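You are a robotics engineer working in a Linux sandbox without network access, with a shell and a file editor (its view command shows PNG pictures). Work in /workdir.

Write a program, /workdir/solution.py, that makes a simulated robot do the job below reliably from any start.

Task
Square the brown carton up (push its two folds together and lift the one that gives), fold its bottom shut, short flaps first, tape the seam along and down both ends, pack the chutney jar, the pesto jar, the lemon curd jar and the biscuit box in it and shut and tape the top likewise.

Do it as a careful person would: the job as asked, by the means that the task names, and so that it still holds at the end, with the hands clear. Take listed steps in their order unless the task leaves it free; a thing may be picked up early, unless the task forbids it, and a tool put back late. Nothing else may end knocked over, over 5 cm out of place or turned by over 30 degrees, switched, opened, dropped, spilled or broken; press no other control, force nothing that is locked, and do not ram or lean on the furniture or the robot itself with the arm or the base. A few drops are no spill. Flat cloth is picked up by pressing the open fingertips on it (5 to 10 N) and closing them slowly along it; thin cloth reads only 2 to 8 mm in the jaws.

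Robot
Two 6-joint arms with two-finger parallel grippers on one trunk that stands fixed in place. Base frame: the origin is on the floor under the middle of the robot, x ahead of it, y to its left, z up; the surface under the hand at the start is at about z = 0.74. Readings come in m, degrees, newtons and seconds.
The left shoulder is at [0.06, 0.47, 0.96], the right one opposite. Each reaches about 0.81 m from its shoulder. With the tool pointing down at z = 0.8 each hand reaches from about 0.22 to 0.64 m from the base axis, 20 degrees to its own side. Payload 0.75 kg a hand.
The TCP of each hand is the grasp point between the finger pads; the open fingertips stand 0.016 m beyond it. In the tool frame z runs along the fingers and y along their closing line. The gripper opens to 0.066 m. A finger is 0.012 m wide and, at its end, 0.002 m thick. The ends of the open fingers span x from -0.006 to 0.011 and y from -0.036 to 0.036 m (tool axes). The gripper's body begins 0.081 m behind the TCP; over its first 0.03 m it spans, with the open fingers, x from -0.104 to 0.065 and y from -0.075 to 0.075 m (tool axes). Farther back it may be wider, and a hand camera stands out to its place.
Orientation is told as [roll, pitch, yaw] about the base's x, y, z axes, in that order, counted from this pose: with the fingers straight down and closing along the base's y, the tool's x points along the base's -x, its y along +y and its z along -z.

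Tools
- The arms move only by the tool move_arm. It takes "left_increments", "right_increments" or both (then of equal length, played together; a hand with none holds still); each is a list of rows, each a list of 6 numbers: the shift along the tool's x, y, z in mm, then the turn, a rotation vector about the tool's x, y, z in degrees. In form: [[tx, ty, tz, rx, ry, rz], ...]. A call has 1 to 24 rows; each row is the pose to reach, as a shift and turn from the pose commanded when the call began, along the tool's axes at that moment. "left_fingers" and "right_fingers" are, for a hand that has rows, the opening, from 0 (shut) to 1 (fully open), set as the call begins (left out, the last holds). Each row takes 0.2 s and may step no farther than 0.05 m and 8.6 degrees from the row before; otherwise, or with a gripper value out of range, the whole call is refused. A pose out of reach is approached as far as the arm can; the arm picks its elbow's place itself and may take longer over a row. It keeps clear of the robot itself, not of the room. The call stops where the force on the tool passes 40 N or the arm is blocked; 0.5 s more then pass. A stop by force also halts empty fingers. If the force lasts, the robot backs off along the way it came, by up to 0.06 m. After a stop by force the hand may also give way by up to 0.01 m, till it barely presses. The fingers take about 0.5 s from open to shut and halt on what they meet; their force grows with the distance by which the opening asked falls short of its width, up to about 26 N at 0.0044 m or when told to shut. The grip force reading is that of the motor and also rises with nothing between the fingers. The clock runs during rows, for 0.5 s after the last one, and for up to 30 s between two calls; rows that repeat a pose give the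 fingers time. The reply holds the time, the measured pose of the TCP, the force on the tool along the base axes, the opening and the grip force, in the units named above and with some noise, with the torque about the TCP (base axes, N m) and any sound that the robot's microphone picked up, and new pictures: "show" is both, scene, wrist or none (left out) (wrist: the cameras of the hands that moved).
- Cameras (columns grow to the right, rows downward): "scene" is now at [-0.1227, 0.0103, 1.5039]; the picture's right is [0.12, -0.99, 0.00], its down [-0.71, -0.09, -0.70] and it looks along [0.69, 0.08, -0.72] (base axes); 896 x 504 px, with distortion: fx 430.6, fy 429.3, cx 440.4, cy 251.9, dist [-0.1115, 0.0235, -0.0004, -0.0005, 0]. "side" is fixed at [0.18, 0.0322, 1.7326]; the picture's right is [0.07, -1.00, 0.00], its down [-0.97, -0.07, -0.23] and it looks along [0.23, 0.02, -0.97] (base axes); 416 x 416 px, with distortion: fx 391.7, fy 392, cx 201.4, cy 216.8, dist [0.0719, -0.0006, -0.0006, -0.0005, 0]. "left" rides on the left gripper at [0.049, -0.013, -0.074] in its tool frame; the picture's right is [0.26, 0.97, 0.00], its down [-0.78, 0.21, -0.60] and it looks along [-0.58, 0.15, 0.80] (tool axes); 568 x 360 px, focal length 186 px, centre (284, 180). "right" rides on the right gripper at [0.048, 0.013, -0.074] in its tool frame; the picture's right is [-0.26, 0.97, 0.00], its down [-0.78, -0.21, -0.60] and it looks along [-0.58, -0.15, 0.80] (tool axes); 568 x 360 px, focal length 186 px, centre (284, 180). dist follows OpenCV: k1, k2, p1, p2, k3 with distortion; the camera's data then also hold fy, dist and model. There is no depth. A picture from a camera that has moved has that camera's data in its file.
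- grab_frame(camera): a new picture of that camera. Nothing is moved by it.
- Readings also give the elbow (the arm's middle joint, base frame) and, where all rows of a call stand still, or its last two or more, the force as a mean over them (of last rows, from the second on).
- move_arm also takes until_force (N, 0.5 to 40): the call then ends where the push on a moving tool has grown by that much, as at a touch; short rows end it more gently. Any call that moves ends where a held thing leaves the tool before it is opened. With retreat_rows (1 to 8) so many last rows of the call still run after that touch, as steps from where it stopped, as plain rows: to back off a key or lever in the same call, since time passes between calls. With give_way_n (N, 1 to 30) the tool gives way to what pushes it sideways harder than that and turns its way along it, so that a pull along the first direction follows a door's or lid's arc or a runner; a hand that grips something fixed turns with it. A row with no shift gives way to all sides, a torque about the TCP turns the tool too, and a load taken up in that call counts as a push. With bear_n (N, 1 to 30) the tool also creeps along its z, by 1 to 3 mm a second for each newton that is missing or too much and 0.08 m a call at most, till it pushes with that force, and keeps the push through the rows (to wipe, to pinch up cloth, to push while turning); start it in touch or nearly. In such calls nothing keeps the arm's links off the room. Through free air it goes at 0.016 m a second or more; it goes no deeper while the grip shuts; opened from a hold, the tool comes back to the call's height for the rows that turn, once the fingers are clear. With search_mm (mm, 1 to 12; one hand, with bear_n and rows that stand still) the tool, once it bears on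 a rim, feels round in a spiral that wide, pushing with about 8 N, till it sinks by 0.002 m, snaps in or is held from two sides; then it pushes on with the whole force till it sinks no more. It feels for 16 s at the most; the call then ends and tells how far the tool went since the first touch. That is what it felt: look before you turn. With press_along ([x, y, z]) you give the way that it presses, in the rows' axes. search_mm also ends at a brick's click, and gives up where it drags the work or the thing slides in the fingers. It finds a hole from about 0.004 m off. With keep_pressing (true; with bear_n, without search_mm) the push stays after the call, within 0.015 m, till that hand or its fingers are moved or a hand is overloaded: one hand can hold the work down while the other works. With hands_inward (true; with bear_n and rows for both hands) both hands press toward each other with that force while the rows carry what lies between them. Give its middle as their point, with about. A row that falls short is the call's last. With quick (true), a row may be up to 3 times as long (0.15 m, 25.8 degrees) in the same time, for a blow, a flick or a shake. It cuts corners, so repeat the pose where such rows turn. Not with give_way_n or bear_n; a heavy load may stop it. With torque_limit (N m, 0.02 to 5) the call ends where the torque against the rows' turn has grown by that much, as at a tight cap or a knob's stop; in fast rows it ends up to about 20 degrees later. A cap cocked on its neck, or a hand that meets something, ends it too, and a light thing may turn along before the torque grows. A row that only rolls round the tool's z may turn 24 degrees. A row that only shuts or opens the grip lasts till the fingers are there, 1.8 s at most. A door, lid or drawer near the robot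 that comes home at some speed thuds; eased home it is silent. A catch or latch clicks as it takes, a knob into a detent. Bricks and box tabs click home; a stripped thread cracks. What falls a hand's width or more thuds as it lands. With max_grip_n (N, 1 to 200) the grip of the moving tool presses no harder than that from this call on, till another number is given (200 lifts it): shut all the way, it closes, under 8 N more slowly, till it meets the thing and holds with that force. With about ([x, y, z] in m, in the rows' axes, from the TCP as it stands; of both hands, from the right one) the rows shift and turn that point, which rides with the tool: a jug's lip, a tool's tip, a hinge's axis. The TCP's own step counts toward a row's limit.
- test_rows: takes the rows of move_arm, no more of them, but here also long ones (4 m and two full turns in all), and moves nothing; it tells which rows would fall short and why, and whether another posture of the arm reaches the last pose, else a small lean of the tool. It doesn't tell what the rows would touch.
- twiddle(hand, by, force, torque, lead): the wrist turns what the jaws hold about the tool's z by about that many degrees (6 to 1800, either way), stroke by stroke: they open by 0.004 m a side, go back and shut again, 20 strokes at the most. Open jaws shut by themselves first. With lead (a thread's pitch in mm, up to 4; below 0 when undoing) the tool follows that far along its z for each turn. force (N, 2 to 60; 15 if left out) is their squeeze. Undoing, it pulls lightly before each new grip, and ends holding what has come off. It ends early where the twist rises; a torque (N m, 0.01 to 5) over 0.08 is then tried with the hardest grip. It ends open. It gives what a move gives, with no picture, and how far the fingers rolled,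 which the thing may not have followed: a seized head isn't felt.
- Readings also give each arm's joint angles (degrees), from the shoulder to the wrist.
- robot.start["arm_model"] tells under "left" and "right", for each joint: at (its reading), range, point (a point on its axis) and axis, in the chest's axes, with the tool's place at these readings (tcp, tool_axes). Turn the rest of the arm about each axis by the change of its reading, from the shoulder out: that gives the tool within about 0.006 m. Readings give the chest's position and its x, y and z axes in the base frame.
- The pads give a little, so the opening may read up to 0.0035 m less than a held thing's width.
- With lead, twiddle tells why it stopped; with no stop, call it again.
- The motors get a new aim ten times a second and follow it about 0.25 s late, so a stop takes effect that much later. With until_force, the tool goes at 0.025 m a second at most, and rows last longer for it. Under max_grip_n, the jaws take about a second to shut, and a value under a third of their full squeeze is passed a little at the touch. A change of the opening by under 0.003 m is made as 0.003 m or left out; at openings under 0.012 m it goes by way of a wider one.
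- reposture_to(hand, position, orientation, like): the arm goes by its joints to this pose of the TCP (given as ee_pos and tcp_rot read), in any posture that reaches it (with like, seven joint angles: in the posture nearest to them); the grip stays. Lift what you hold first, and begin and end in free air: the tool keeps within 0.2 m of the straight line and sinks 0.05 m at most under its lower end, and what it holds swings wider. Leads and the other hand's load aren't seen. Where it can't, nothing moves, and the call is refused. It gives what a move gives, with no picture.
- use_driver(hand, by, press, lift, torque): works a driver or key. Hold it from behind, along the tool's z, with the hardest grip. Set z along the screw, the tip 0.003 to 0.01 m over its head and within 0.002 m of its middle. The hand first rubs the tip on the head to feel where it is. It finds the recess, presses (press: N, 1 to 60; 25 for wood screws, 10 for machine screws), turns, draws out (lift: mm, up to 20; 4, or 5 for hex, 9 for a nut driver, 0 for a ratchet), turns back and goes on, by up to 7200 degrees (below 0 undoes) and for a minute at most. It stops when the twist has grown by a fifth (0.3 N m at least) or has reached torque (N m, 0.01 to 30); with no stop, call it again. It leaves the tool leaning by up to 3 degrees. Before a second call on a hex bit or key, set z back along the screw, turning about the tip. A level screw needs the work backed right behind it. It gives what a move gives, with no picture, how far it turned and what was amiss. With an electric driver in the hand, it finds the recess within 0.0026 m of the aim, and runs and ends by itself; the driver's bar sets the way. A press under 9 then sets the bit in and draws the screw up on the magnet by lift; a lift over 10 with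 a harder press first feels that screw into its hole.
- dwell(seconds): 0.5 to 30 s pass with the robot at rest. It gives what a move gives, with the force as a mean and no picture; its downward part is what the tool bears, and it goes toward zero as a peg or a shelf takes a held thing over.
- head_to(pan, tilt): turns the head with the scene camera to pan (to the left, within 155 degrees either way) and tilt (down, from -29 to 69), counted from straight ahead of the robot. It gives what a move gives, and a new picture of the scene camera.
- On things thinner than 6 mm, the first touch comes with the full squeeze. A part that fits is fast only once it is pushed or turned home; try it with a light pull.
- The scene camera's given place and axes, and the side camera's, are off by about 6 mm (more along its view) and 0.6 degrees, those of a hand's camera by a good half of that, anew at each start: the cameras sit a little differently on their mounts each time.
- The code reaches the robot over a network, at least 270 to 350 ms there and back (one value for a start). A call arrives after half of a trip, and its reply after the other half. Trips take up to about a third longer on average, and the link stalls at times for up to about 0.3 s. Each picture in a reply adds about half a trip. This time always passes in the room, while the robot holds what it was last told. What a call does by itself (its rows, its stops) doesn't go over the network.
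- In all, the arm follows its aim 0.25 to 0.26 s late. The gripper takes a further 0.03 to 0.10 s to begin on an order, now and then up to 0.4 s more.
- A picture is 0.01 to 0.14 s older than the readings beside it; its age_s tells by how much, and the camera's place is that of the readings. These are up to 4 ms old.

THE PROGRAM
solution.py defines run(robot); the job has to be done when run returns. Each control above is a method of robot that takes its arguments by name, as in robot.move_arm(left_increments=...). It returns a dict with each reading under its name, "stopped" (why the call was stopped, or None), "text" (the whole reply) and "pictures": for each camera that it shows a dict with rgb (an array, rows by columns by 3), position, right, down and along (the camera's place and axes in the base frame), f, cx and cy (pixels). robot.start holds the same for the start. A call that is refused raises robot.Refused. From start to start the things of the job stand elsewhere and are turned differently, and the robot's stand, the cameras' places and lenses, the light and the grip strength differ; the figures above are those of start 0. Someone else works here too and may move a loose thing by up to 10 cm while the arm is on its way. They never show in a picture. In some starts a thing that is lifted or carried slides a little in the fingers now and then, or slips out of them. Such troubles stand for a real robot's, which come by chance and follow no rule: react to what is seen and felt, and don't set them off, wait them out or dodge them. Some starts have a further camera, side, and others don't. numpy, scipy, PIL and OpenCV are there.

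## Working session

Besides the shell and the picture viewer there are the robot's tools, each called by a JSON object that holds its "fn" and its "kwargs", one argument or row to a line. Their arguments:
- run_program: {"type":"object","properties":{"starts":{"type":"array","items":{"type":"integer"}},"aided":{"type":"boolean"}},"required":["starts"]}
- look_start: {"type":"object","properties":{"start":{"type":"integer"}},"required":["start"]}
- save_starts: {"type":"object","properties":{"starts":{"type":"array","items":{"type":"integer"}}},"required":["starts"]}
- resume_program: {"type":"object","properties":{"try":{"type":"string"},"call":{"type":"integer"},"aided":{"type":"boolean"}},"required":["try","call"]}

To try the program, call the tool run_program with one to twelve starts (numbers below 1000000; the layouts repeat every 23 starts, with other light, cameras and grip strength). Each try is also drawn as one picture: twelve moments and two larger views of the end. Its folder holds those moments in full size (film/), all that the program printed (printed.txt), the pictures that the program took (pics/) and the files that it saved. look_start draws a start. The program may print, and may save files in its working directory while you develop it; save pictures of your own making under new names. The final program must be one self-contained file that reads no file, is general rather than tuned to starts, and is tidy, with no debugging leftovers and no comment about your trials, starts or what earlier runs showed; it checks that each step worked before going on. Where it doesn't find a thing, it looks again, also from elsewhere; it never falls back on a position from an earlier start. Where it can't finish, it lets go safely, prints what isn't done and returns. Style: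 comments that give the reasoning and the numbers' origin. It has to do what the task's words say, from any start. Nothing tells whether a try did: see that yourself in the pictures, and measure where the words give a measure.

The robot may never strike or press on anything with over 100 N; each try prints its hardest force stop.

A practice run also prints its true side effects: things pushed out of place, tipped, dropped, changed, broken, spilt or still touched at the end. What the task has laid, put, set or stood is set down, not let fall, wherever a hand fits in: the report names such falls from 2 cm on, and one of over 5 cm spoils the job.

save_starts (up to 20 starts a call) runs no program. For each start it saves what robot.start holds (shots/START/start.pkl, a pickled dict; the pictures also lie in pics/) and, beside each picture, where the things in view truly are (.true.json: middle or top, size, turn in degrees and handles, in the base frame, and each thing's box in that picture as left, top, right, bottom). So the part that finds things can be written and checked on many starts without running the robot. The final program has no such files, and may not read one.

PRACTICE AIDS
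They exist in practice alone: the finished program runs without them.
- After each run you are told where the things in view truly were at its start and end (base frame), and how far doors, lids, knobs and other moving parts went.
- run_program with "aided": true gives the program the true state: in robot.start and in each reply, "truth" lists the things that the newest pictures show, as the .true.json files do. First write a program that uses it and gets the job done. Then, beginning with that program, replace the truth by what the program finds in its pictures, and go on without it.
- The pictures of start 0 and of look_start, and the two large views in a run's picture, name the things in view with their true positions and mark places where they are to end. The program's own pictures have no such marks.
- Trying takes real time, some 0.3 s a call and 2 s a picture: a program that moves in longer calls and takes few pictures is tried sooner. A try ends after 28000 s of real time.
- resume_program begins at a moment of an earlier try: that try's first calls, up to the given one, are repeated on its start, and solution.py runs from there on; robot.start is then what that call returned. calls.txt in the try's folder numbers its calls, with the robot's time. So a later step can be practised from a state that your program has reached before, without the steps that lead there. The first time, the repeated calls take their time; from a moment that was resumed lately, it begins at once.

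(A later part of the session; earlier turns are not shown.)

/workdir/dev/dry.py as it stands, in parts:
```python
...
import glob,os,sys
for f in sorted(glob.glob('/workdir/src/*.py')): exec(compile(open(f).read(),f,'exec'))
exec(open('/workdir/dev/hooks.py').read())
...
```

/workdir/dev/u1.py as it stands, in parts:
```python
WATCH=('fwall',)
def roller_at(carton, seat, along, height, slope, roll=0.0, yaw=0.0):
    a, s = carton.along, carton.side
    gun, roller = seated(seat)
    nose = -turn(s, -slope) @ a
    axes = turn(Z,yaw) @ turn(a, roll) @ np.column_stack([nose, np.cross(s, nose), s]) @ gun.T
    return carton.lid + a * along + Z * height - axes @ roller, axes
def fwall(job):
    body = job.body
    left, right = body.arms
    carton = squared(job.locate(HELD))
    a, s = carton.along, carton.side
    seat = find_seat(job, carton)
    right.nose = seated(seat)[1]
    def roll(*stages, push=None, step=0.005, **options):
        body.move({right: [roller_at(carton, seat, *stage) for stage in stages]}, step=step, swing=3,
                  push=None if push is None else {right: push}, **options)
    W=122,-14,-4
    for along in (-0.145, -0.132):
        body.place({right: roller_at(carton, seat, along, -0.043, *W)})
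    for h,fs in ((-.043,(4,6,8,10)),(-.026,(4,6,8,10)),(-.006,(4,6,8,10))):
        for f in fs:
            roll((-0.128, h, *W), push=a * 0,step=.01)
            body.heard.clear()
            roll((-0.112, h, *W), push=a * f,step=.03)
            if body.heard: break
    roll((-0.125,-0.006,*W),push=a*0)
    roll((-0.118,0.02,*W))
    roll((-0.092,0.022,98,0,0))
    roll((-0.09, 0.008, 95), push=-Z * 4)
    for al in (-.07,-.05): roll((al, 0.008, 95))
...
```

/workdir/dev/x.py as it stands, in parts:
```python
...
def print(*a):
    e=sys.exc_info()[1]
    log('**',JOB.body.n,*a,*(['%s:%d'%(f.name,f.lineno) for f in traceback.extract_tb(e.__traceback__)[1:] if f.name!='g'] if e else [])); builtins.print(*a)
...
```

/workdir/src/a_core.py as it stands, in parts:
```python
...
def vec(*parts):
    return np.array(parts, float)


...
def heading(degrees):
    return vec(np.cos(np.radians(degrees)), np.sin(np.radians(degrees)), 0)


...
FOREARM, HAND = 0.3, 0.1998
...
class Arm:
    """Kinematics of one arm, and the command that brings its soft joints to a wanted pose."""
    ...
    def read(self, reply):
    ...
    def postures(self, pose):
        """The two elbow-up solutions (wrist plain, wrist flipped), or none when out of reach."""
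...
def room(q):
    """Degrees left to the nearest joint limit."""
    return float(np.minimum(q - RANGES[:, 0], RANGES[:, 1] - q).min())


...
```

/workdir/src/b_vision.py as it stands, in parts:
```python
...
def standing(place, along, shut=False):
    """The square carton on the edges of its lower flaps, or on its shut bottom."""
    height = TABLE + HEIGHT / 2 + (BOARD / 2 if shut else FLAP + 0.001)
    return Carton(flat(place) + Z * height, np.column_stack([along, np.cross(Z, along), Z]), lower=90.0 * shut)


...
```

```bash
cd /workdir; grep -E "^(#|\*\*|==|STOP)" runs/103_start24/log.txt | awk '{n=$1; gsub("#","",n)} 1' | sed -n '/== fold_flaps call/,/== take_gun/p' | cut -c1-170 | head -30;  W=130 ./TR 103_start24 212 226; echo; W=130 ./TR 103_start5 566 574; grep -E "^#(5[67][0-9]) " runs/103_start5/log.txt | cut -c1-170
```

```text
== fold_flaps call 164 t 286
#165 fold_flaps:1591 sh(96) T (358 -61 866) yaw 160 tilt 0 c82 u(-0 -1 -1 -3) | d(1 -4 -1) r(-0 0 -0) c-1 u(1 3 -0 1)
#167 take_flaps:1406 sh(96) T (358 -61 866) yaw 160 tilt 0 c82 u(-0 -1 -1 -3) | d(2 -4 -1) r(-1 0 -0) c-0 u(-0 2 -1 1)
#176 take_flaps:1406 sh(92) T (358 -62 866) yaw 160 tilt 0 c81 u(-0 15 -1 -4) | d(3 -4 -1) r(-1 0 -0) c-0 u(2 2 -1 1)
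#184 loosen_short_flaps:1434 sh(97) T (363 -63 866) yaw 160 tilt 0 c80 u(14 15 -4 -4) | d(3 -4 -1) r(-0 0 -0) c-1 u(4 2 14 1)
== fold_short_flaps call 184 t 320
#185 fold_short_flaps:1476 sh(98) T (363 -63 866) yaw 160 tilt 0 c80 u(14 15 -4 -4) | d(3 -4 -2) r(-0 0 -0) c-0 u(4 2 15 1)
#188 check_unmoved:1396 sh(90) T (363 -63 866) yaw 160 tilt 0 c80 u(14 15 -4 -4) | d(2 -4 -2) r(-0 0 -0) c-0 u(4 1 15 1)
#203 fold_short_flaps:1485 sh(82) T (366 -74 866) yaw 160 tilt 0 c87 u(104 90 -4 -7) | d(1 -5 -2) r(0 0 -0) c0 u(-4 1 15 -1)
== fold_left_flap call 207 t 355
#208 fold_left_flap:1524 sh(88) T (366 -75 866) yaw 160 tilt 0 c87 u(95 95 -4 -7) | d(0 -5 -2) r(0 -0 -0) c0 u(-5 -5 13 -1)
#220 fold_left_flap:1537 sh(91) T (365 -79 866) yaw 159 tilt 0 c87 u(97 96 -4 46) | d(2 -5 -2) r(1 -0 -0) c-0 u(-7 -7 12 3)
** 225 While shutting and taping the bottom: a long flap does not lie flat. seal:1786 fold_flaps:1595 fold_left_flap:1541 check_shut:1517
== let_go call 225 t 378
== fold_flaps' call 230 t 389
#231 fold_flaps:1591 sh(95) T (343 -135 866) yaw 161 tilt 0 c87 u(76 88 -4 20) | d(3 -5 -4) r(0 0 -0) c1 u(-27 -31 1 -1)
#232 loosen_short_flaps:1434 sh(95) T (343 -135 866) yaw 161 tilt 0 c87 u(76 88 -4 20) | d(3 -5 -4) r(0 0 -0) c1 u(-27 -26 0 -1)
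== fold_short_flaps' call 232 t 389
#233 fold_short_flaps:1476 sh(94) T (343 -135 866) yaw 161 tilt 0 c87 u(76 88 -4 20) | d(4 -5 -5) r(-0 0 -0) c1 u(-27 -23 0 -1)
#238 check_unmoved:1396 sh(14 8 7) x3 T (343 -135 866) yaw 161 tilt 0 c87 u(76 88 -4 20) | d(4 -5 -5) r(-0 1 -0) c0 u(-27 -20 -0 -0)
#246 fold_short_flaps:1485 sh(92) T (343 -136 866) yaw 161 tilt 0 c87 u(106 94 -4 20) | d(3 -4 -5) r(-0 0 -0) c1 u(-6 -5 1 -0)
== fold_left_flap' call 250 t 420
#251 fold_left_flap:1524 sh(94) T (343 -136 866) yaw 161 tilt 0 c87 u(97 97 -4 20) | d(4 -5 -5) r(-0 0 -0) c1 u(-8 -8 0 -0)
#263 fold_left_flap:1537 sh(93) T (343 -137 866) yaw 161 tilt 0 c87 u(98 99 -4 55) | d(4 -5 -6) r(-0 0 -0) c1 u(-9 -10 0 0)
#270 fold_right_flap:1547 sh(96) T (341 -146 866) yaw 160 tilt 0 c87 u(90 90 -4 90) l(1 -1 4 -1) | d(4 -5 -5) r(-0 0 -0) c1 u(-2 -4 0 0)
#284 hold_seam:1568 sh(95) T (344 -138 866) yaw 160 tilt 0 c87 u(90 90 90 90) l(1 -1 -2 5) | d(4 -5 -6) r(-0 0 -0) c1 u(-2 -6 -0 0)
#294 hold_seam:1585 sh(76) T (343 -139 866) yaw 160 tilt 0 c87 u(90 90 90 90) l(1 -1 -1 4) | d(5 -5 -6) r(-1 1 -0) c0 u(-2 -7 -2 -0)
== take_gun call 294 t 482

212 fold_left_flap:1536 l(394 10 970) lag(7 7 2) F(-4 2 -1)
213 fold_left_flap:1536 l(391 -2 976) lag(4 4 1) F(-8 7 1)
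214 fold_left_flap:1536 l(390 -10 977) lag(2 1 1) F(-7 9 2)
215 fold_left_flap:1536 l(386 -19 975) lag(2 0 1) F(-8 10 3)
216 fold_left_flap:1536 l(384 -28 973) lag(-0 -2 0) F(-8 11 3)
217 fold_left_flap:1536 l(382 -37 970) lag(-1 -2 -1) F(-8 10 4)
218 fold_left_flap:1536 l(380 -44 964) lag(-2 -2 -2) F(-7 10 5)
219 fold_left_flap:1536 l(379 -49 960) lag(-3 -3 -4) F(-8 12 8)
221 fold_left_flap:1539 r(354 -103 1012) lag(-0 -1 1) F(1 -0 -5)
222 fold_left_flap:1540 l(372 -59 955) lag(1 1 -7) F(-1 3 0)
223 fold_left_flap:1540 l(370 -64 934) lag(1 -0 0) F(-5 6 1)
224 fold_left_flap:1540 l(371 -64 910) lag(-0 -3 8) F(-8 7 0)
225 fold_left_flap:1540 l(370 -62 896) lag(1 -4 14) F(2 -2 2)
226 let_go:2080 l(371 -64 897) lag(-0 -2 13) F(-1 -0 -1) r(355 -103 1015) lag(-0 -0 -2) F(1 0 -4)


566 hold_seam:1575 l(386 -56 1007) lag(-1 4 -29) F(9 -10 -1)
567 hold_seam:1576 l(346 -41 1038) lag(2 1 -30) F(8 -9 1)
568 hold_seam:1578 l(313 -62 1032) lag(6 5 -31) F(1 -2 -3)
569 hold_seam:1579 l(315 -63 997) lag(3 3 -28) F(-0 0 3)
570 hold_seam:1579 l(319 -61 975) lag(-1 2 -7) F(0 -0 2)
571 hold_seam:1580 l(310 -82 935) lag(1 1 -10) F(0 -1 3)
572 hold_seam:1581 l(309 -84 928) lag(2 4 -16) F(-3 10 10)
573 hold_seam:1582 r(379 -175 1011) lag(-1 0 -1) F(1 1 -4)
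574 hold_seam:1583 r(364 -223 1061) lag(-2 -0 -1) F(1 1 -4)
#565 hold_seam:1568 sh(100) T (360 -97 866) yaw 162 tilt 0 c87 u(90 90 90 90) | d(10 -2 -6) r(-1 0 -0) c0 u(0 -16 -0 -5)
#579 run:2295 end T (358 -100 866) yaw 162 tilt 0 c87 u(90 90 90 90)
```

```bash
cd /workdir; grep -E "^(\*\*|==|STOP|  \[)" runs/103_start5/log.txt | grep -v "heard" | sed -n '/== take_gun call/,$p' | cut -c1-200 | head -50;  W=100 ./TR 103_start5 545 566
```

```text
== take_gun call 275 t 452
== lay_tape call 288 t 480
== check_tape call 333 t 598
** 338 While shutting and taping the bottom: the tape does not cover the seam and both ends. seal:1786 check_tape:1778
== let_go call 338 t 609
== fold_flaps' call 342 t 612
== fold_left_flap' call 343 t 612
== take_gun' call 386 t 676
== lay_tape' call 399 t 703
STOPPED 408 stopped in row 1 (right hand): the force on the tool passed its limit at 40 N (the readings are from after the lay_tape:1722
** 408 While shutting and taping the bottom: stopped in row 1 (right hand): the force on the tool passed its limit at 40 N (the readings are from after the stop); the commanded pose is now the measure
== let_go' call 408 t 717
== fold_flaps'' call 420 t 751
== fold_left_flap'' call 421 t 751
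== take_gun'' call 464 t 814
== lay_tape'' call 477 t 842
== check_tape' call 522 t 960
** 527 While shutting and taping the bottom: the tape does not cover the seam and both ends. seal:1786 check_tape:1778
== let_go'' call 527 t 971
== fold_flaps''' call 531 t 974
== fold_left_flap''' call 532 t 974
** 574 While shutting and taping the bottom: a long flap does not lie flat. seal:1786 fold_flaps:1597 hold_seam:1584 check_shut:1517
== let_go''' call 574 t 1037
** 578 NOT DONE shutting and taping the bottom
== end call 578 t 1049

546 fold_left_flap:1539 r(293 -290 1166) lag(-1 2 -1) F(-3 -3 -4)
547 fold_left_flap:1540 l(370 -86 962) lag(6 5 -18) F(2 -0 -4)
548 fold_left_flap:1540 l(370 -90 946) lag(4 4 -15) F(-6 7 1)
549 fold_left_flap:1540 l(374 -93 931) lag(-1 3 -16) F(-8 9 0)
550 fold_left_flap:1540 l(374 -92 921) lag(-1 2 -14) F(0 -1 5)
551 fold_right_flap:1546 r(268 -367 1186) lag(-0 2 0) F(4 2 5)
553 fold_right_flap:1556 r(368 -204 1016) lag(0 -1 1) F(1 -0 2)
554 fold_right_flap:1557 r(368 -205 966) lag(-0 0 1) F(0 -0 2)
555 fold_right_flap:1557 r(366 -205 966) lag(2 1 2) F(-2 1 -0)
556 fold_right_flap:1560 r(370 -180 972) lag(4 -5 -2) F(-4 -3 -1)
557 fold_right_flap:1560 r(373 -169 972) lag(4 -8 -2) F(-6 -4 -2)
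558 fold_right_flap:1560 r(376 -162 969) lag(3 -7 -1) F(-5 -4 -1)
559 fold_right_flap:1560 r(380 -155 964) lag(2 -4 1) F(-4 -3 0)
560 fold_right_flap:1560 r(384 -144 955) lag(3 -3 1) F(-5 -4 -0)
561 fold_right_flap:1560 r(387 -135 941) lag(2 -2 3) F(-5 -4 1)
562 fold_right_flap:1560 r(392 -129 927) lag(-1 -2 3) F(-1 -2 2)
563 fold_right_flap:1560 r(392 -127 918) lag(0 -1 -3) F(-1 -2 14)
564 fold_right_flap:1560 r(393 -125 918) lag(-0 -2 -8) F(-2 -2 19)
566 hold_seam:1575 l(386 -56 1007) lag(-1 4 -29) F(9 -10 -1)
```

```bash
cd /workdir; W=140 ./TR 103_start5 518 545; grep -E "^#5(2[3-9]|[34][0-9]) " runs/103_start5/log.txt | cut -c1-150
```

```text
518 return_gun:1666 r(346 -428 751) lag(-0 -1 1) F(1 0 1) g21.8
519 return_gun:1667 r(346 -427 751) lag(-1 -1 1) F(1 0 3)
520 return_gun:1669 r(349 -428 903) lag(-3 -0 -1) F(1 0 -4)
521 return_gun:1670 r(317 -288 1041) lag(-18 18 25) F(-2 -3 -3)
522 return_gun:1670 r(299 -270 1066) lag(-0 -0 0) F(-4 -3 -3)
525 check_tape:1774 r(548 -212 964) lag(-2 1 -0) F(-9 -7 -3)
527 check_tape:1776 r(299 -269 1065) lag(-1 -1 1) F(5 4 1)
528 let_go:2080 l(298 272 1080) lag(1 -3 -14) F(1 -1 0) r(298 -269 1064) lag(0 -0 1) F(4 4 2)
529 let_go:2087 l(298 272 1080) lag(1 -3 -14) F(0 -1 0)
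530 let_go:2087 r(298 -270 1064) lag(0 -0 1) F(4 3 2)
534 fold_left_flap:1534 l(413 29 1046) lag(-1 4 -30) F(-5 3 1)
535 fold_left_flap:1535 l(402 -6 996) lag(1 10 -30) F(-2 1 2)
536 fold_left_flap:1535 l(406 4 972) lag(-2 1 -6) F(0 -1 2)
537 fold_left_flap:1536 l(393 -13 978) lag(7 7 -9) F(-4 4 2)
538 fold_left_flap:1536 l(386 -27 984) lag(9 7 -11) F(-5 4 1)
539 fold_left_flap:1536 l(383 -39 988) lag(9 8 -14) F(-7 6 1)
540 fold_left_flap:1536 l(381 -48 987) lag(8 7 -14) F(-6 5 2)
541 fold_left_flap:1536 l(377 -57 984) lag(8 6 -14) F(-7 6 1)
542 fold_left_flap:1536 l(376 -67 980) lag(6 6 -15) F(-4 4 2)
543 fold_left_flap:1536 l(374 -75 975) lag(6 6 -16) F(-7 6 1)
544 fold_left_flap:1536 l(373 -79 970) lag(5 5 -17) F(-5 6 2)
#523 check_tape:1769 sh(100) T (358 -102 866) yaw 162 tilt 0 c87 u(90 90 90 90) | d(11 -0 -4) r(-0 1 -0) c-0 u(0 -10 -5 -3)
#532 fold_flaps:1591 sh(100) T (358 -102 866) yaw 162 tilt 0 c87 u(90 90 90 90) | d(11 -1 -5) r(-0 0 -0) c0 u(0 -13 -5 -6)
#533 fold_left_flap:1524 sh(100) T (358 -102 866) yaw 162 tilt 0 c87 u(90 90 90 90) | d(11 -1 -6) r(-0 0 -0) c0 u(0 -13 -5 -6)
#545 fold_left_flap:1537 sh(88) T (358 -102 866) yaw 162 tilt 0 c87 u(90 90 90 90) | d(11 -1 -6) r(-0 0 -0) c0 u(0 -14 -5 -39)
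```

```bash
cd /workdir; W=140 ./TR 103_start5 380 520 | grep " l(" | sed -E 's/ r\(.*//' | cut -c1-100 | awk '$1<424 || $1>455'; grep STOPPED runs/103_start5/log.txt; grep -A3 -E "^408 " runs/103_start5/calls.txt | cut -c1-300
```

```text
380 hold_seam:1579 l(313 -50 971) lag(-1 -1 0) F(0 -0 2)
381 hold_seam:1579 l(312 -51 971) lag(-0 0 1) F(-1 6 -0)
382 hold_seam:1580 l(303 -73 933) lag(2 1 -6) F(-3 2 15)
383 hold_seam:1581 l(302 -75 927) lag(3 4 -13) F(-4 14 18)
410 let_go:2080 l(302 -79 931) lag(3 8 -16) F(1 -4 -4)
411 let_go:2084 l(274 -65 1040) lag(4 3 -33) F(0 -2 -3)
412 let_go:2087 l(300 272 1082) lag(-1 -3 -17) F(5 -4 2)
423 fold_left_flap:1534 l(414 32 1048) lag(1 5 -31) F(-7 4 1)
456 hold_seam:1576 l(341 -36 1037) lag(5 3 -28) F(8 -8 1)
457 hold_seam:1578 l(310 -51 1032) lag(5 2 -30) F(4 -10 2)
458 hold_seam:1579 l(311 -55 1000) lag(3 4 -29) F(1 -1 3)
459 hold_seam:1579 l(315 -52 978) lag(-1 1 -8) F(0 1 2)
460 hold_seam:1580 l(306 -72 935) lag(-1 1 -9) F(-0 -2 3)
461 hold_seam:1581 l(305 -75 928) lag(1 4 -14) F(-3 10 9)
492 lay_tape:1733 l(319 92 984) lag(-2 4 -20) F(4 -7 -0)
493 lay_tape:1736 l(428 -13 979) lag(13 4 -25) F(-8 7 -1)
494 lay_tape:1736 l(441 -16 990) lag(-1 6 -35) F(-8 6 -1)
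495 lay_tape:1737 l(420 -66 969) lag(2 10 -34) F(-10 9 -2)
496 lay_tape:1737 l(429 -57 949) lag(-7 1 -14) F(2 -0 3)
497 lay_tape:1738 l(427 -59 927) lag(-5 2 -12) F(5 -6 12)
514 lay_tape:1753 l(453 17 1047) lag(-2 1 -32) F(13 -10 2)
515 lay_tape:1754 l(300 270 1079) lag(-1 -1 -14) F(4 -4 2)
STOPPED 408 stopped in row 1 (right hand): the force on the tool passed its limit at 40 N (the readings are from after the lay_tape:1722
408 716.8 s move_arm
409 721.6 s move_arm
410 723.6 s move_arm
411 725.8 s move_arm
```

```bash
cd /workdir; cat > /tmp/a.py <<'E'
import glob
exec(''.join(open(f).read() for f in sorted(glob.glob('/workdir/src/*.py'))))
u=open('/workdir/dev/u1.py').read(); exec(u[u.index('def roller_at'):u.index('def fwall')])
R=Arm('right')
def sp(p): return np.linalg.norm(p[0]-p[1][:,2]*HAND-R.shoulder)*1000
for M,shut,yaw in (((.355,-.07),0,160),((.385,-.04),0,160),((.40,-.066),0,160),((.405,-.04),0,157),((.34,-.055),1,160),((.365,-.03),1,160),((.375,-.03),1,157)):
    C=standing(vec(*M,0),heading(yaw),shut)
    print(M,shut)
    for sl in (115,121):
        o=[]
        for roll in (-12,-16,-20,-25,-30):
            ps=[roller_at(C,50,al,h,sl,roll,-4) for al,h in ((-.135,-.043),(-.135,.02))]
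            q=R.postures(ps[1])
            o.append('%d: %.0f %.0f %s'%(roll,*map(sp,ps),'q5 %.0f rm %.0f'%(q[0][4],room(q[0])) if q else '-'))
        print('  ',sl,' | '.join(o))
    print('   top',[(al,sl,round(sp(roller_at(C,50,al,h,sl)))) for al,h,sl in ((-.17,.06,105),(-.09,.022,100),(-.09,.022,88),(-.09,.022,80),(-.005,.008,100),(-.005,.008,90),(.03,.008,85))])
E
python3 /tmp/a.py; W=250 SED='s/ T .*\|//' ./TR $(ls runs | grep ^109 | head -1) 290 330 | cut -c1-200
```

```text
(0.355, -0.07) 0
   115 -12: 560 585 q5 84 rm 32 | -16: 546 569 q5 81 rm 36 | -20: 531 554 q5 79 rm 39 | -25: 515 536 q5 78 rm 41 | -30: 500 519 q5 78 rm 43
   121 -12: 580 602 q5 92 rm 21 | -16: 567 588 q5 87 rm 27 | -20: 555 574 q5 85 rm 31 | -25: 540 558 q5 83 rm 34 | -30: 527 543 q5 83 rm 35
   top [(-0.17, 105, 665), (-0.09, 100, 582), (-0.09, 88, 552), (-0.09, 80, 531), (-0.005, 100, 531), (-0.005, 90, 514), (0.03, 85, 496)]
(0.385, -0.04) 0
   115 -12: 595 618 - | -16: 579 602 q5 85 rm 21 | -20: 565 586 q5 80 rm 28 | -25: 548 568 q5 77 rm 33 | -30: 532 550 q5 76 rm 35
   121 -12: 615 635 - | -16: 601 621 - | -20: 588 607 - | -25: 573 590 q5 84 rm 23 | -30: 560 575 q5 82 rm 26
   top [(-0.17, 105, 698), (-0.09, 100, 617), (-0.09, 88, 586), (-0.09, 80, 564), (-0.005, 100, 566), (-0.005, 90, 547), (0.03, 85, 528)]
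(0.4, -0.066) 0
   115 -12: 603 626 - | -16: 588 610 - | -20: 574 595 q5 84 rm 24 | -25: 558 578 q5 81 rm 30 | -30: 544 561 q5 80 rm 32
   121 -12: 623 644 - | -16: 611 630 - | -20: 598 617 - | -25: 584 601 q5 88 rm 17 | -30: 572 587 q5 86 rm 22
   top [(-0.17, 105, 702), (-0.09, 100, 618), (-0.09, 88, 584), (-0.09, 80, 561), (-0.005, 100, 564), (-0.005, 90, 542), (0.03, 85, 520)]
(0.405, -0.04) 0
   115 -12: 597 620 - | -16: 581 603 q5 84 rm 20 | -20: 566 587 q5 79 rm 28 | -25: 548 568 q5 75 rm 33 | -30: 532 550 q5 74 rm 35
   121 -12: 616 636 - | -16: 602 622 - | -20: 589 607 - | -25: 573 590 q5 82 rm 23 | -30: 560 575 q5 80 rm 26
   top [(-0.17, 105, 701), (-0.09, 100, 622), (-0.09, 88, 593), (-0.09, 80, 572), (-0.005, 100, 573), (-0.005, 90, 556), (0.03, 85, 538)]
(0.34, -0.055) 1
   115 -12: 529 547 q5 73 rm 36 | -16: 515 531 q5 72 rm 38 | -20: 502 517 q5 71 rm 40 | -25: 487 500 q5 71 rm 41 | -30: 474 485 q5 73 rm 41
   121 -12: 552 566 q5 79 rm 28 | -16: 539 553 q5 78 rm 31 | -20: 528 540 q5 77 rm 32 | -25: 515 525 q5 77 rm 33 | -30: 504 512 q5 79 rm 34
   top [(-0.17, 105, 621), (-0.09, 100, 540), (-0.09, 88, 508), (-0.09, 80, 487), (-0.005, 100, 490), (-0.005, 90, 471), (0.03, 85, 454)]
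(0.365, -0.03) 1
   115 -12: 559 576 q5 75 rm 27 | -16: 545 560 q5 72 rm 31 | -20: 531 545 q5 71 rm 33 | -25: 516 528 q5 70 rm 35 | -30: 502 512 q5 71 rm 36
   121 -12: 582 596 q5 83 rm 17 | -16: 569 582 q5 79 rm 22 | -20: 557 569 q5 77 rm 25 | -25: 544 553 q5 77 rm 27 | -30: 533 540 q5 77 rm 28
   top [(-0.17, 105, 650), (-0.09, 100, 571), (-0.09, 88, 539), (-0.09, 80, 517), (-0.005, 100, 521), (-0.005, 90, 502), (0.03, 85, 484)]
(0.375, -0.03) 1
   115 -12: 551 568 q5 72 rm 30 | -16: 536 552 q5 70 rm 33 | -20: 522 537 q5 68 rm 35 | -25: 506 519 q5 68 rm 37 | -30: 492 503 q5 69 rm 38
   121 -12: 573 587 q5 79 rm 21 | -16: 560 573 q5 76 rm 25 | -20: 548 559 q5 75 rm 27 | -25: 534 544 q5 74 rm 29 | -30: 522 530 q5 75 rm 30
   top [(-0.17, 105, 645), (-0.09, 100, 568), (-0.09, 88, 538), (-0.09, 80, 519), (-0.005, 100, 521), (-0.005, 90, 504), (0.03, 85, 489)]

290 find_seat:1693 r(529 -188 963) lag(-1 1 3) F(-14 -3 -11) g21.8
291 find_seat:1694 r(567 -122 961) lag(2 -3 3) F(-13 -4 -9) g21.8
292 find_seat:1694 r(574 -127 963) lag(-3 3 1) F(-3 0 -7) g21.8
294 fwall:2317 r(495 -150 869) lag(-1 4 4) F(-0 -0 -2) g21.8 roller(-151 5 -45) read(-147 3 -48) goal(-145 -2 -43) phi 123 122 122 tool(-5 2 1) seat 49.3 -10.0
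296 fwall:2317 r(495 -146 874) lag(-1 0 -1) F(-14 -2 -6) g21.8 roller(-150 -1 -39) read(-146 -1 -42) goal(-145 -2 -43) phi 123 122 122 tool(-5 2 -1) seat 49.5 -10.0
298 fwall:2317 r(481 -140 870) lag(1 -1 4) F(16 2 -4) g21.8 roller(-135 0 -44) read(-130 -1 -47) goal(-132 -2 -43) phi 123 122 122 tool(-5 2 0) seat 49.5 -10.3
300 fwall:2317 r(481 -139 872) lag(0 -1 3) F(6 1 -8) g21.8 roller(-136 -1 -42) read(-130 -2 -45) goal(-132 -2 -43) phi 123 122 122 tool(-6 3 0) seat 49.3 -10.4
302 fwall:2320 r(479 -138 872) lag(-1 -0 1) F(16 2 -6) g21.8 roller(-134 -3 -41) read(-128 -2 -44) goal(-128 -2 -43) phi 123 122 122 tool(-5 3 -2) seat 50.0 -10.5
304 fwall:2322 r(460 -129 874) lag(3 -4 0) F(17 1 -5) g22.0 roller(-116 -2 -43) read(-107 -2 -43) goal(-112 -2 -43) phi 122 122 122 tool(-5 7 0) seat 49.5 -11.6
306 fwall:2320 r(478 -139 892) lag(2 1 -2) F(-12 -1 -6) g21.9 roller(-137 0 -25) read(-127 -0 -25) goal(-128 -2 -26) phi 121 122 122 tool(-5 8 0) seat 49.3 -11.8
308 fwall:2322 r(457 -129 887) lag(5 -5 3) F(17 2 -4) g22.1 roller(-115 -1 -31) read(-104 -1 -29) goal(-112 -2 -26) phi 120 122 122 tool(-4 10 0) seat 49.2 -12.5
310 fwall:2320 r(477 -140 890) lag(2 2 0) F(-12 -2 -6) g21.9 roller(-135 2 -26) read(-127 1 -27) goal(-128 -2 -26) phi 121 122 122 tool(-5 6 -0) seat 49.2 -11.1
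312 fwall:2322 r(455 -129 886) lag(7 -5 5) F(18 1 -4) g22.4 roller(-115 -2 -35) read(-102 -1 -31) goal(-112 -2 -26) phi 120 123 122 tool(-3 13 -0) seat 49.6 -13.5
314 fwall:2320 r(481 -140 909) lag(-1 2 1) F(-12 -2 -6) g21.9 roller(-140 2 -10) read(-131 -0 -8) goal(-128 -2 -6) phi 120 122 122 tool(-4 9 2) seat 48.8 -11.9
316 fwall:2322 r(459 -128 904) lag(2 -8 7) F(16 2 -4) g22.0 roller(-115 -1 -14) read(-106 -4 -13) goal(-112 -2 -6) phi 121 123 122 tool(-4 9 2) seat 48.7 -11.9
318 fwall:2320 r(482 -142 906) lag(-3 3 4) F(-13 -2 -6) g21.9 roller(-142 3 -12) read(-133 1 -11) goal(-128 -2 -6) phi 121 122 122 tool(-4 9 2) seat 49.1 -11.9
320 fwall:2322 r(457 -127 903) lag(4 -8 8) F(18 1 -2) g22.2 roller(-115 -1 -17) read(-104 -4 -13) goal(-112 -2 -6) phi 121 123 122 tool(-3 11 3) seat 48.7 -12.7
322 fwall:2320 r(482 -142 907) lag(-3 3 3) F(-13 -2 -6) g21.9 roller(-140 3 -10) read(-132 1 -10) goal(-128 -2 -6) phi 121 122 122 tool(-4 7 2) seat 48.8 -11.4
324 fwall:2322 r(453 -126 907) lag(5 -10 6) F(19 -0 -3) g22.8 roller(-115 -3 -19) read(-99 -3 -9) goal(-112 -2 -6) phi 119 123 122 tool(-1 19 2) seat 48.9 -15.0
326 fwall:2324 r(478 -139 907) lag(-2 2 3) F(-12 -2 -6) g22.1 roller(-138 0 -13) read(-128 -0 -10) goal(-125 -2 -6) phi 120 122 122 tool(-3 11 0) seat 49.4 -12.6
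328 fwall:2325 r(469 -137 931) lag(-1 1 6) F(5 1 -7) g22.0 roller(-129 3 11) read(-119 1 15) goal(-118 -2 20) phi 120 122 122 tool(-3 10 2) seat 48.9 -12.7
330 fwall:2326 r(444 -124 935) lag(-1 -1 4) F(4 1 -7) g21.8 roller(-97 1 20) read(-90 -2 18) goal(-92 -1 22) phi 98 99 98 tool(-2 6 3) seat 48.7 -11.1
```

```bash
cd /workdir; cat dev/t1.py; python3 dev/t1.py b 6 2>&1 | tail -30
```

```text
exec(open('/workdir/dev/dry.py').read())
for l in map(int,sys.argv[2:]):
    print('######',l); j=FakeJob(l); w=sys.argv[1]
    if 'q' in w: play(j,square_up)
    j.carton=standing(j.free_place(0.08, 0.355, -0.07, 0.03),ALONG)
    if 'b' in w: play(j,seal)
    j.carton=j.carton.but(upper=90)
    if 'f' in w: play(j,turn_over,spread_flaps)
    j.carton=standing(j.free_place(0.06, 0.34, -0.055, 0.015),ALONG,True).but(upper=-26)
    if 'p' in w: play(j,pack)
    if 't' in w: play(j,seal)
###### 6
loosen_short_flaps:73 r   52   31   69  -21   58  -14 (473 -55 943) room 31 q5 53 step 6 rad 0.49  box 0.000
loosen_short_flaps:73 r   51   31   69   29   74  -22 (309 5 943) room 32 q5 66 step 4 rad 0.48  box 0.005
fold_short_flaps:126 l   73   25   85  -41   51   73 (329 -18 942) room 45 q5 51 step 1 rad 0.46 hh 0.004
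fold_short_flaps:126 r   50   38   51    0   91  -20 (399 -63 953) room 32 q5 91 step 1 rad 0.53 hh 0.004
fold_short_flaps:126 l   73   25   88  -48   48   80 (334 -20 933) room 45 q5 48 step 4 rad 0.46 hh 0.005
fold_short_flaps:126 r   51   37   54    0   90  -19 (389 -59 948) room 33 q5 90 step 2 rad 0.53 hh 0.005
fold_short_flaps:126 l   74   26   91  -56   46   89 (337 -21 923) room 44 q5 46 step 4 rad 0.45 hh 0.005
fold_short_flaps:126 r   52   36   57    0   87  -18 (385 -58 937) room 34 q5 87 step 1 rad 0.52 hh 0.005
fold_short_flaps:126 l   74   27   92  -61   45   94 (338 -21 916) room 43 q5 45 step 2 rad 0.45 hh 0.005
fold_short_flaps:126 r   52   36   59    0   85  -18 (382 -57 926) room 34 q5 85 step 1 rad 0.52 hh 0.005
fold_left_flap:178 l   32   37   82   85   74  -27 (404 12 975) room 33 q5 74 step 1 rad 0.49 hh 0.010
fold_left_flap:178 l   33   38   81   86   73  -27 (401 2 970) room 32 q5 73 step 1 rad 0.49 hh 0.008
fold_right_flap:202 r   40   23   88   31   51   47 (408 -65 920) room 47 q5 51 step 1 rad 0.45  box 0.001
== seal done t 284
```

```bash
cd /workdir; cat dev/dry.py
```

```text
"""dry.py LAYOUT step,step,... : play steps offline with perfect tracking and perfect guesses"""
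import glob,os,sys
for f in sorted(glob.glob('/workdir/src/*.py')): exec(compile(open(f).read(),f,'exec'))
exec(open('/workdir/dev/hooks.py').read())
from scipy.spatial import cKDTree
np.set_printoptions(precision=3,suppress=True,linewidth=200)
def jp(q): return ' '.join('%4.0f'%x for x in q) if q is not None else 'none'
def _box(x,y,z,d=.012):
    g=[np.linspace(a,b,int(abs(b-a)/d)+2) for a,b in(x,y,z)]; P=np.stack(np.meshgrid(*g,indexing='ij'),-1).reshape(-1,3)
    return P[np.any([np.isclose(P[:,i],e) for i,r in enumerate((x,y,z)) for e in r],0)]
def handpts(arm): return np.vstack([_box((-.023,.023),(-.075,.075),(-.111,-.081)),_box((-.104,-.04),(-.022,.022),(-.13,-.085)),_box((.037,.065),(.013*arm.sign-.013,.013*arm.sign+.013),(-.088,-.06)),_box((-.035,.035),(-.035,.035),(-.22,-.111))])
def fingerpts(g):
    P=[]
    for z in np.linspace(.016,-.081,12):
        t=(.016-z)/.075; w=.002+.03*min(t*1.2,1); x=.006+.014*min(t,1)
        P+=[(i,sg*(g/2+j),z) for sg in(1,-1) for i in(-x,0,x) for j in np.linspace(0,w,4)]
    return np.array(P)
def gunpts():
    P=[(e,n,z) for e in np.linspace(-.153,-.033,12) for n in(-.03,-.006) for z in(-.012,.012)]
    P+=[(.04+.051*np.cos(t),.0115+.051*np.sin(t),z) for t in np.linspace(0,6.28,24) for z in(-.025,0,.025)]
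    return (np.array(P)-(.141,-.0505,0))@GUN_AXES.T+ROLLER
def boxd(P,B):
    m,ax,h=B; d=np.abs(np.einsum('bij,nbj->nbi',ax,P[:,None]-m))-h
    return (np.linalg.norm(np.maximum(d,0),axis=2)+np.minimum(d.max(2),0)).min()
VERBOSE=False; SEATED=float(os.environ.get('SEAT',49))
class FakeBody(_Body):
    def __init__(s,job):
        s.job=job; s.left,s.right=s.arms=Arm('left'),Arm('right'); s.T={}; s.heard=type('H',(),dict(clear=lambda *a:0,count=lambda *a:9))(); s.n=0; s.time=0; s.tr={a:[] for a in s.arms}; s.open={a:.066 for a in s.arms}; s.HP={a:handpts(a) for a in s.arms}
        for a in s.arms:
            a.joints=a.told_joints=PARKED; a.told=a.pose=a.chain(a.joints)[2]; a.gap=.0035; a.force=np.zeros(3); a.take_stock()
            def aim(pose,fade=True,a=a,f=Arm.aim):
                q0=a.goal_joints; r=f(a,pose,fade); s.tr[a].append((a.goal_joints,np.abs(a.goal_joints-q0).max())); return r
            a.aim=aim
    def reposture(s,a,q): a.joints=a.told_joints=q; a.told=a.pose=a.chain(q)[2]; a.take_stock(); a.lost=False
    def send(s,rows,fingers=None,**o):
        for a,f in (fingers or {}).items(): s.open[a]=.066*f; a.gap=.022 if 'gun' in where() else getattr(s,'width',.0035) if f==0 else .066*f
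        n=max(len(s.tr[a]) for a in s.arms); cl={a:{} for a in s.arms}; hh=9; s.time+=n*.2+1; s.n+=1; j=s.job; ob=j.obstacles() if where().split(':')[0] not in('take_thing','put_in','bring_nearer') else np.vstack([posts([],0,0)]+[t.posts() for t in sorted([t for t in j.things if t not in j.packed],key=lambda t:np.linalg.norm(t.top-s.left.shoulder))[1:]]); B=j.carton.boards()
        for i in range(n):
            PP=[]
            for a in s.arms:
                p,R=a.chain(s.tr[a][min(i,len(s.tr[a])-1)][0] if s.tr[a] else a.goal_joints)[2]
                P=p+s.HP[a]@R.T; gun=a.nose[0]>.05
                if gun: P=np.vstack([P,p+gunpts()@R.T])
                PP.append(np.vstack([P,p+fingerpts(s.open[a])@R.T]))
                if s.tr[a]:
                    for k,v in dict(box=boxd(P[::2],B),plat=np.maximum(P[:,0]-.2,P[:,2]-.825).min(),obst=distance(P[::2],ob),table=P[:,2].min()-.74).items(): cl[a][k]=min(v,cl[a].get(k,9))
            hh=min(hh,cKDTree(PP[0]).query(PP[1])[0].min())
        for a in rows:
            a.pose=a.goal; a.joints=a.told_joints=a.goal_joints; a.sent=rows[a][-1]; t=s.tr[a]; s.tr[a]=[]
            if not t: continue
            w=min(room(q) for q,_ in t),min(abs(q[4]) for q,_ in t),max(d for _,d in t),min(np.hypot(*(a.chain(q)[1]-a.shoulder)[:2]) for q,_ in t)
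            bad=w[0]<6 or w[1]<20 or w[2]>17 or w[3]<.135 or hh<.012 or min(cl[a].values())<.008
            if (bad or VERBOSE) and len(t)>1: print(where(),a.name[0],jp(a.joints),ii(a.tips,1000),'room %.0f q5 %.0f step %.0f rad %.2f'%w,'hh %.3f'%hh if hh<.03 else '',*['%s %.3f'%kv for kv in cl[a].items() if kv[1]<.02])
    def call(s,*a,**k): return dict(text='',stopped=None)
    def feel(s,ways,reach,*a,**k): s.move({a:a.shifted(w*reach*.4) for a,w in ways.items()}); return list(ways)
class FakeJob(_Job):
    def __init__(s,layout):
        s.body=FakeBody(s); s.eyes=type('E',(),dict(look=lambda *a:None))(); globals()['find_gun']=lambda *a:s.gun
        s.edge,s.tray,s.gun,fl,s.sq=pickle.load(open('/workdir/v/layouts.pkl','rb'))[layout]; s.carton=lying(*fl); s.packed=[]; s.gun_home=s.carried=None
        import json; T={}
        for f in glob.glob('/workdir/shots/%d/pics/*.true.json'%layout):
            d=json.load(open(f)); T.update({t['name']:t for t in d['things']})
        s.things=[Thing(flat(t['centre'])+Z*t['foot_top_z'][1],None if 'jar' in n else heading(t['yaw']+90)) for n,t in T.items() if 'jar' in n or 'biscuit' in n]
        globals()['things_in']=lambda job,v,around,half:[t for t in s.things if t not in s.packed and np.abs(t.top-around)[:2].max()<half]
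        globals()['taped']=lambda *a:True; globals()['find_seat']=lambda job,c:(job.body.travel({job.body.right:roller_at(c,SEAT,-.17,.06,105)}),SEATED)[1]; globals()['check_hold']=globals()['check_shut']=lambda *a:None
    def locate(s,doubt,*hands,guess=None,**k): s.carton=guess or s.carton; return s.carton
    def survey(s): pass
    def seek_gun(s): pass
    def peek(s,*a): pass
    def mark(s,*a): pass
def play(job,*steps):
    for st in steps:
        try: st(job); print('== %s done t %.0f'%(st.__name__,job.body.time))
        except Failed as e: print('FAILED',e,*['%s:%d'%(f.name,f.lineno) for f in traceback.extract_tb(e.__traceback__)[1:]]); return
```

```bash
cd /workdir; W=120 ./TR 103_start3 700 722; grep -E "^  \[7[01][0-9]\]" runs/103_start3/log.txt | cut -c1-60 | tr '\n' ' '; echo; grep "== lay_tape" runs/103_start27/log.txt; n=$(grep "== lay_tape" runs/103_start27/log.txt | tail -1 | awk '{print $4}'); W=120 ./TR 103_start27 $((n+19)) $((n+36)); grep "heard" runs/103_start27/log.txt | tail -9 | cut -c1-60 | tr '\n' ' '
```

```text
700 lay_tape:1737 l(401 -18 859) lag(2 1 1) F(-7 6 1)
701 lay_tape:1737 l(404 -17 857) lag(-1 -0 3) F(5 -5 -1)
702 lay_tape:1738 l(405 -20 852) lag(-2 2 -12) F(-1 1 20)
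703 lay_tape:1740 r(316 -42 854) lag(-157 62 -41) F(4 3 7) g21.8
704 lay_tape:1740 r(285 -34 850) lag(-51 19 -17) F(0 -7 3) g22.0
705 lay_tape:1740 r(261 -25 849) lag(-2 0 0) F(2 -8 0) g22.0
706 lay_tape:1741 r(218 -10 840) lag(2 1 5) F(4 -8 -3) g21.6
707 lay_tape:1742 r(217 -9 832) lag(1 0 5) F(4 -10 -2) g21.6
708 lay_tape:1747 r(236 -17 829) lag(5 1 6) F(-9 13 -8) g22.0
709 lay_tape:1747 r(237 -17 826) lag(4 1 3) F(-6 2 -1) g22.0
710 lay_tape:1747 r(237 -18 821) lag(4 2 4) F(-4 -2 -0) g22.0
711 lay_tape:1747 r(238 -17 821) lag(4 1 1) F(-4 -3 2) g22.0
712 lay_tape:1747 r(238 -15 820) lag(5 0 -2) F(-4 -6 4) g22.2
713 lay_tape:1747 r(239 -12 819) lag(5 -2 -4) F(-4 -4 6) g22.0
714 lay_tape:1747 r(238 -10 817) lag(6 -3 -8) F(-4 -3 7) g22.0
715 lay_tape:1750 r(245 -22 790) lag(15 -9 25) F(-5 11 -6) g22.6
716 lay_tape:1750 r(243 -19 796) lag(-5 1 4) F(-5 11 -5) g22.6
717 lay_tape:1751 r(206 -6 894) lag(2 0 6) F(0 2 -8) g22.4
718 lay_tape:1752 r(150 -144 945) lag(2 -1 4) F(-1 7 -1) g22.4
719 lay_tape:1753 l(431 58 938) lag(1 -1 2) F(5 -4 -3)
720 lay_tape:1754 l(298 270 1066) lag(1 0 -0) F(4 -3 2)
721 return_gun:1664 r(579 -205 887) lag(57 -294 -52) F(-9 -4 -8) g21.6
722 return_gun:1664 r(715 -646 855) lag(2 5 3) F(-12 3 -7) g21.6
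  [703] heard: rip, rip   [704] heard: rip, rip   [705] heard: rip   [706] heard: rip   [708] heard: rip   [715] heard: rip, snap, rip, snap 
== lay_tape call 985 t 1589
== lay_tape' call 1280 t 2183

1299 lay_tape:1737 l(402 -21 870) lag(4 3 -9) F(-7 6 2)
1300 lay_tape:1737 l(408 -17 863) lag(-3 -1 -2) F(2 -1 2)
1301 lay_tape:1738 l(408 -18 850) lag(-3 -1 -9) F(-1 2 17)
1302 lay_tape:1740 r(321 -44 856) lag(-160 64 -42) F(4 4 8) g21.7
1303 lay_tape:1740 r(288 -37 852) lag(-52 21 -17) F(2 -7 3) g22.0
1304 lay_tape:1740 r(267 -28 851) lag(-4 2 1) F(3 -7 2) g22.0
1305 lay_tape:1741 r(221 -13 840) lag(0 3 6) F(3 -9 -4) g21.7
1306 lay_tape:1742 r(219 -12 832) lag(0 2 5) F(4 -10 -2) g21.7
1307 lay_tape:1747 r(238 -19 829) lag(5 3 6) F(-10 13 -8) g21.8
1308 lay_tape:1747 r(238 -19 827) lag(5 3 3) F(-6 3 -1) g21.8
1309 lay_tape:1747 r(238 -19 820) lag(5 3 5) F(-6 -1 -1) g21.8
1310 lay_tape:1750 r(242 -23 808) lag(18 -8 27) F(-6 12 -7) g22.1
1311 lay_tape:1750 r(239 -21 813) lag(-1 3 8) F(-5 12 -6) g22.1
1312 lay_tape:1751 r(209 -8 895) lag(-0 2 5) F(-2 2 -8) g22.1
1313 lay_tape:1752 r(156 -146 947) lag(-1 0 3) F(-2 7 -1) g22.1
1314 lay_tape:1753 l(432 57 945) lag(2 -1 -4) F(1 -1 -5)
1315 lay_tape:1754 l(297 269 1074) lag(2 1 -9) F(6 -4 2)
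1316 return_gun:1664 r(396 -133 881) lag(79 -271 -57) F(-4 -4 -6) g21.9
  [1291] heard: rip   [1292] heard: rip, rip   [1295] heard: rip, rip, rip   [1302] heard: rip, rip   [1303] heard: rip   [1304] heard: rip, rip   [1305] heard: rip   [1307] heard: rip   [1310] heard: rip, snap 
```

```bash
cd /workdir; W=120 ./TR 103_start31 333 349; grep -E "^(STOPPED|\*\*|  \[34)" runs/103_start31/log.txt | cut -c1-260 | head; grep -h -i -E "slip|slid|left the" runs/10[0-3]*/log.txt runs/10[0-3]*/printed.txt | cut -c1-150 | sort | uniq -c; sed -n '344,348p' runs/103_start31/calls.txt; ls runs/103_start31 runs/103_start31/film
```

```text
333 lay_tape:1747 r(253 -40 900) lag(2 2 4) F(-5 4 -1) g22.1
334 lay_tape:1747 r(254 -39 897) lag(2 2 2) F(-5 3 -1) g22.1
335 lay_tape:1747 r(253 -40 891) lag(2 2 3) F(-5 2 -0) g22.1
336 lay_tape:1747 r(254 -39 886) lag(2 2 4) F(-5 1 -2) g22.1
337 lay_tape:1747 r(254 -39 881) lag(2 1 4) F(-4 1 -2) g22.1
338 lay_tape:1747 r(254 -39 876) lag(1 1 4) F(-5 3 -1) g22.1
339 lay_tape:1750 r(262 -44 866) lag(12 -9 25) F(-4 11 -4) g23.0
340 lay_tape:1750 r(260 -42 873) lag(-6 2 3) F(-3 11 -2) g23.0
341 lay_tape:1751 r(222 -24 969) lag(2 -0 6) F(0 2 -8) g23.0
342 lay_tape:1752 r(156 -160 1021) lag(3 0 3) F(-2 7 -0) g23.0
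343 lay_tape:1753 l(454 25 1016) lag(-3 -1 -0) F(0 -1 -5)
344 lay_tape:1754 l(299 268 1066) lag(-1 2 -1) F(6 -4 3)
345 return_gun:1664 r(499 -208 895) lag(33 -196 -56) F(-0 0 -1) g21.8
346 return_gun:1664 r(592 -320 889) lag(6 -111 -31) F(1 0 0)
347 let_go:2080 l(298 269 1065) lag(0 1 0) F(3 -3 3) r(476 -427 1002) lag(0 0 -1) F(-1 -0 -5)
348 let_go:2087 l(298 269 1065) lag(0 1 0) F(3 -2 1)
349 let_go:2087 r(298 -269 1069) lag(1 -1 -3) F(6 5 3)
  [341] heard: snap
STOPPED 346 stopped in row 5 (right hand): the held thing left the tool; the commanded pose is now the measured one return_gun:1664
  [346] heard: thud
** 346 While shutting and taping the bottom: stopped in row 5 (right hand): the held thing left the tool; the commanded pose is now the measured one. seal:1786 return_gun:1664 travel:333 move:281 send:307
** 411 While shutting and taping the bottom: the right hand does not get hold of the tape gun. seal:1786 take_gun:2254 take_gun:1659
** 477 While shutting and taping the bottom: the right hand does not get hold of the tape gun. seal:1786 take_gun:2254 take_gun:1659
** 543 While shutting and taping the bottom: the right hand does not get hold of the tape gun. seal:1786 take_gun:2254 take_gun:1659
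** 548 NOT DONE shutting and taping the bottom
      1 ** 346 While shutting and taping the bottom: stopped in row 5 (right hand): the held thing left the tool; the commanded pose is now the measured one. 
      1 STOPPED 346 stopped in row 5 (right hand): the held thing left the tool; the commanded pose is now the measured one return_gun:1664
      1 While shutting and taping the bottom: stopped in row 5 (right hand): the held thing left the tool; the commanded pose is now the measured one.
344 620.5 s move_arm
345 626.2 s move_arm
346 628.5 s move_arm
347 630.1 s move_arm
348 631.1 s move_arm
runs/103_start31:
calls.txt
film
film.png
fits.pkl
hist.pkl
log.txt
pics
printed.txt
solution.py
trace.txt

runs/103_start31/film:
00_0s.png
01_164s.png
02_337s.png
03_497s.png
04_637s.png
05_715s.png
06_779s.png
07_859s.png
08_885s.png
09_945s.png
10_970s.png
11_1008s.png
```

```bash
cd /workdir; cat dev/mv.py; for r in 101 102 103; do python3 dev/mv.py $r 2>&1 | cut -c1-200; done | head -50
```

```text
"""which things moved between marks"""
import pickle,glob,sys,numpy as np
for d in sorted(sum([glob.glob('/workdir/runs/%s*/hist.pkl'%r) for r in sys.argv[1:]],[])):
    h=pickle.load(open(d,'rb')); last={}; o=[]
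    for tag,b in h.items():
        T=pickle.loads(b)['T']
        for n,t in T.items():
            if 'carton' in n or 'centre' not in t: continue
            c=np.array(t['centre'])
            if n in last and np.linalg.norm(c-last[n])>.012 and not (('jar' in n or 'biscuit' in n) and (tag in("fold_short_flaps'",'end') or tag.startswith(('pack','seal')))) and not('gun' in n and tag.startswith(('lay','return'))): o.append('%s before %s by %s'%(n,tag,np.round((c-last[n])*1000).astype(int)))
            if not('gun' in n and tag.startswith(('lay','return'))): last[n]=c
    print(d.split('/')[3],len(h),o)
101_start0 14 []
101_start10 5 []
101_start11 12 []
101_start16 12 []
101_start22 10 []
101_start5 7 []
102_start0 14 []
102_start10 11 []
102_start22 14 []
102_start3 5 []
102_start5 5 []
102_start7 14 []
103_start10 20 []
103_start24 26 ["red tape gun before let_go'' by [ 73 318 203]", "red tape gun before fold_flaps''' by [ -73 -320 -203]"]
103_start25 10 []
103_start27 23 ["chutney jar before fold_flaps' by [-269 -241    4]", "pesto jar before fold_flaps' by [-119 -271    3]", "lemon curd jar before fold_flaps' by [  18 -247    4]", "biscuit box before f
103_start29 30 ['red tape gun before let_go by [-50 348 277]', "red tape gun before fold_flaps' by [  59 -346 -277]", "red tape gun before let_go' by [ 69 328 335]", "red tape gun before let_go'' by [
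103_start3 31 ["chutney jar before fold_flaps'' by [-267 -104    4]", "pesto jar before fold_flaps'' by [-129 -173    3]", "lemon curd jar before fold_flaps'' by [  -2 -174    4]", "biscuit box before
103_start31 22 ['red tape gun before let_go by [-178   41   20]']
103_start5 25 ["red tape gun before let_go' by [168 245 204]", "red tape gun before fold_flaps'' by [-170 -244 -204]"]
```

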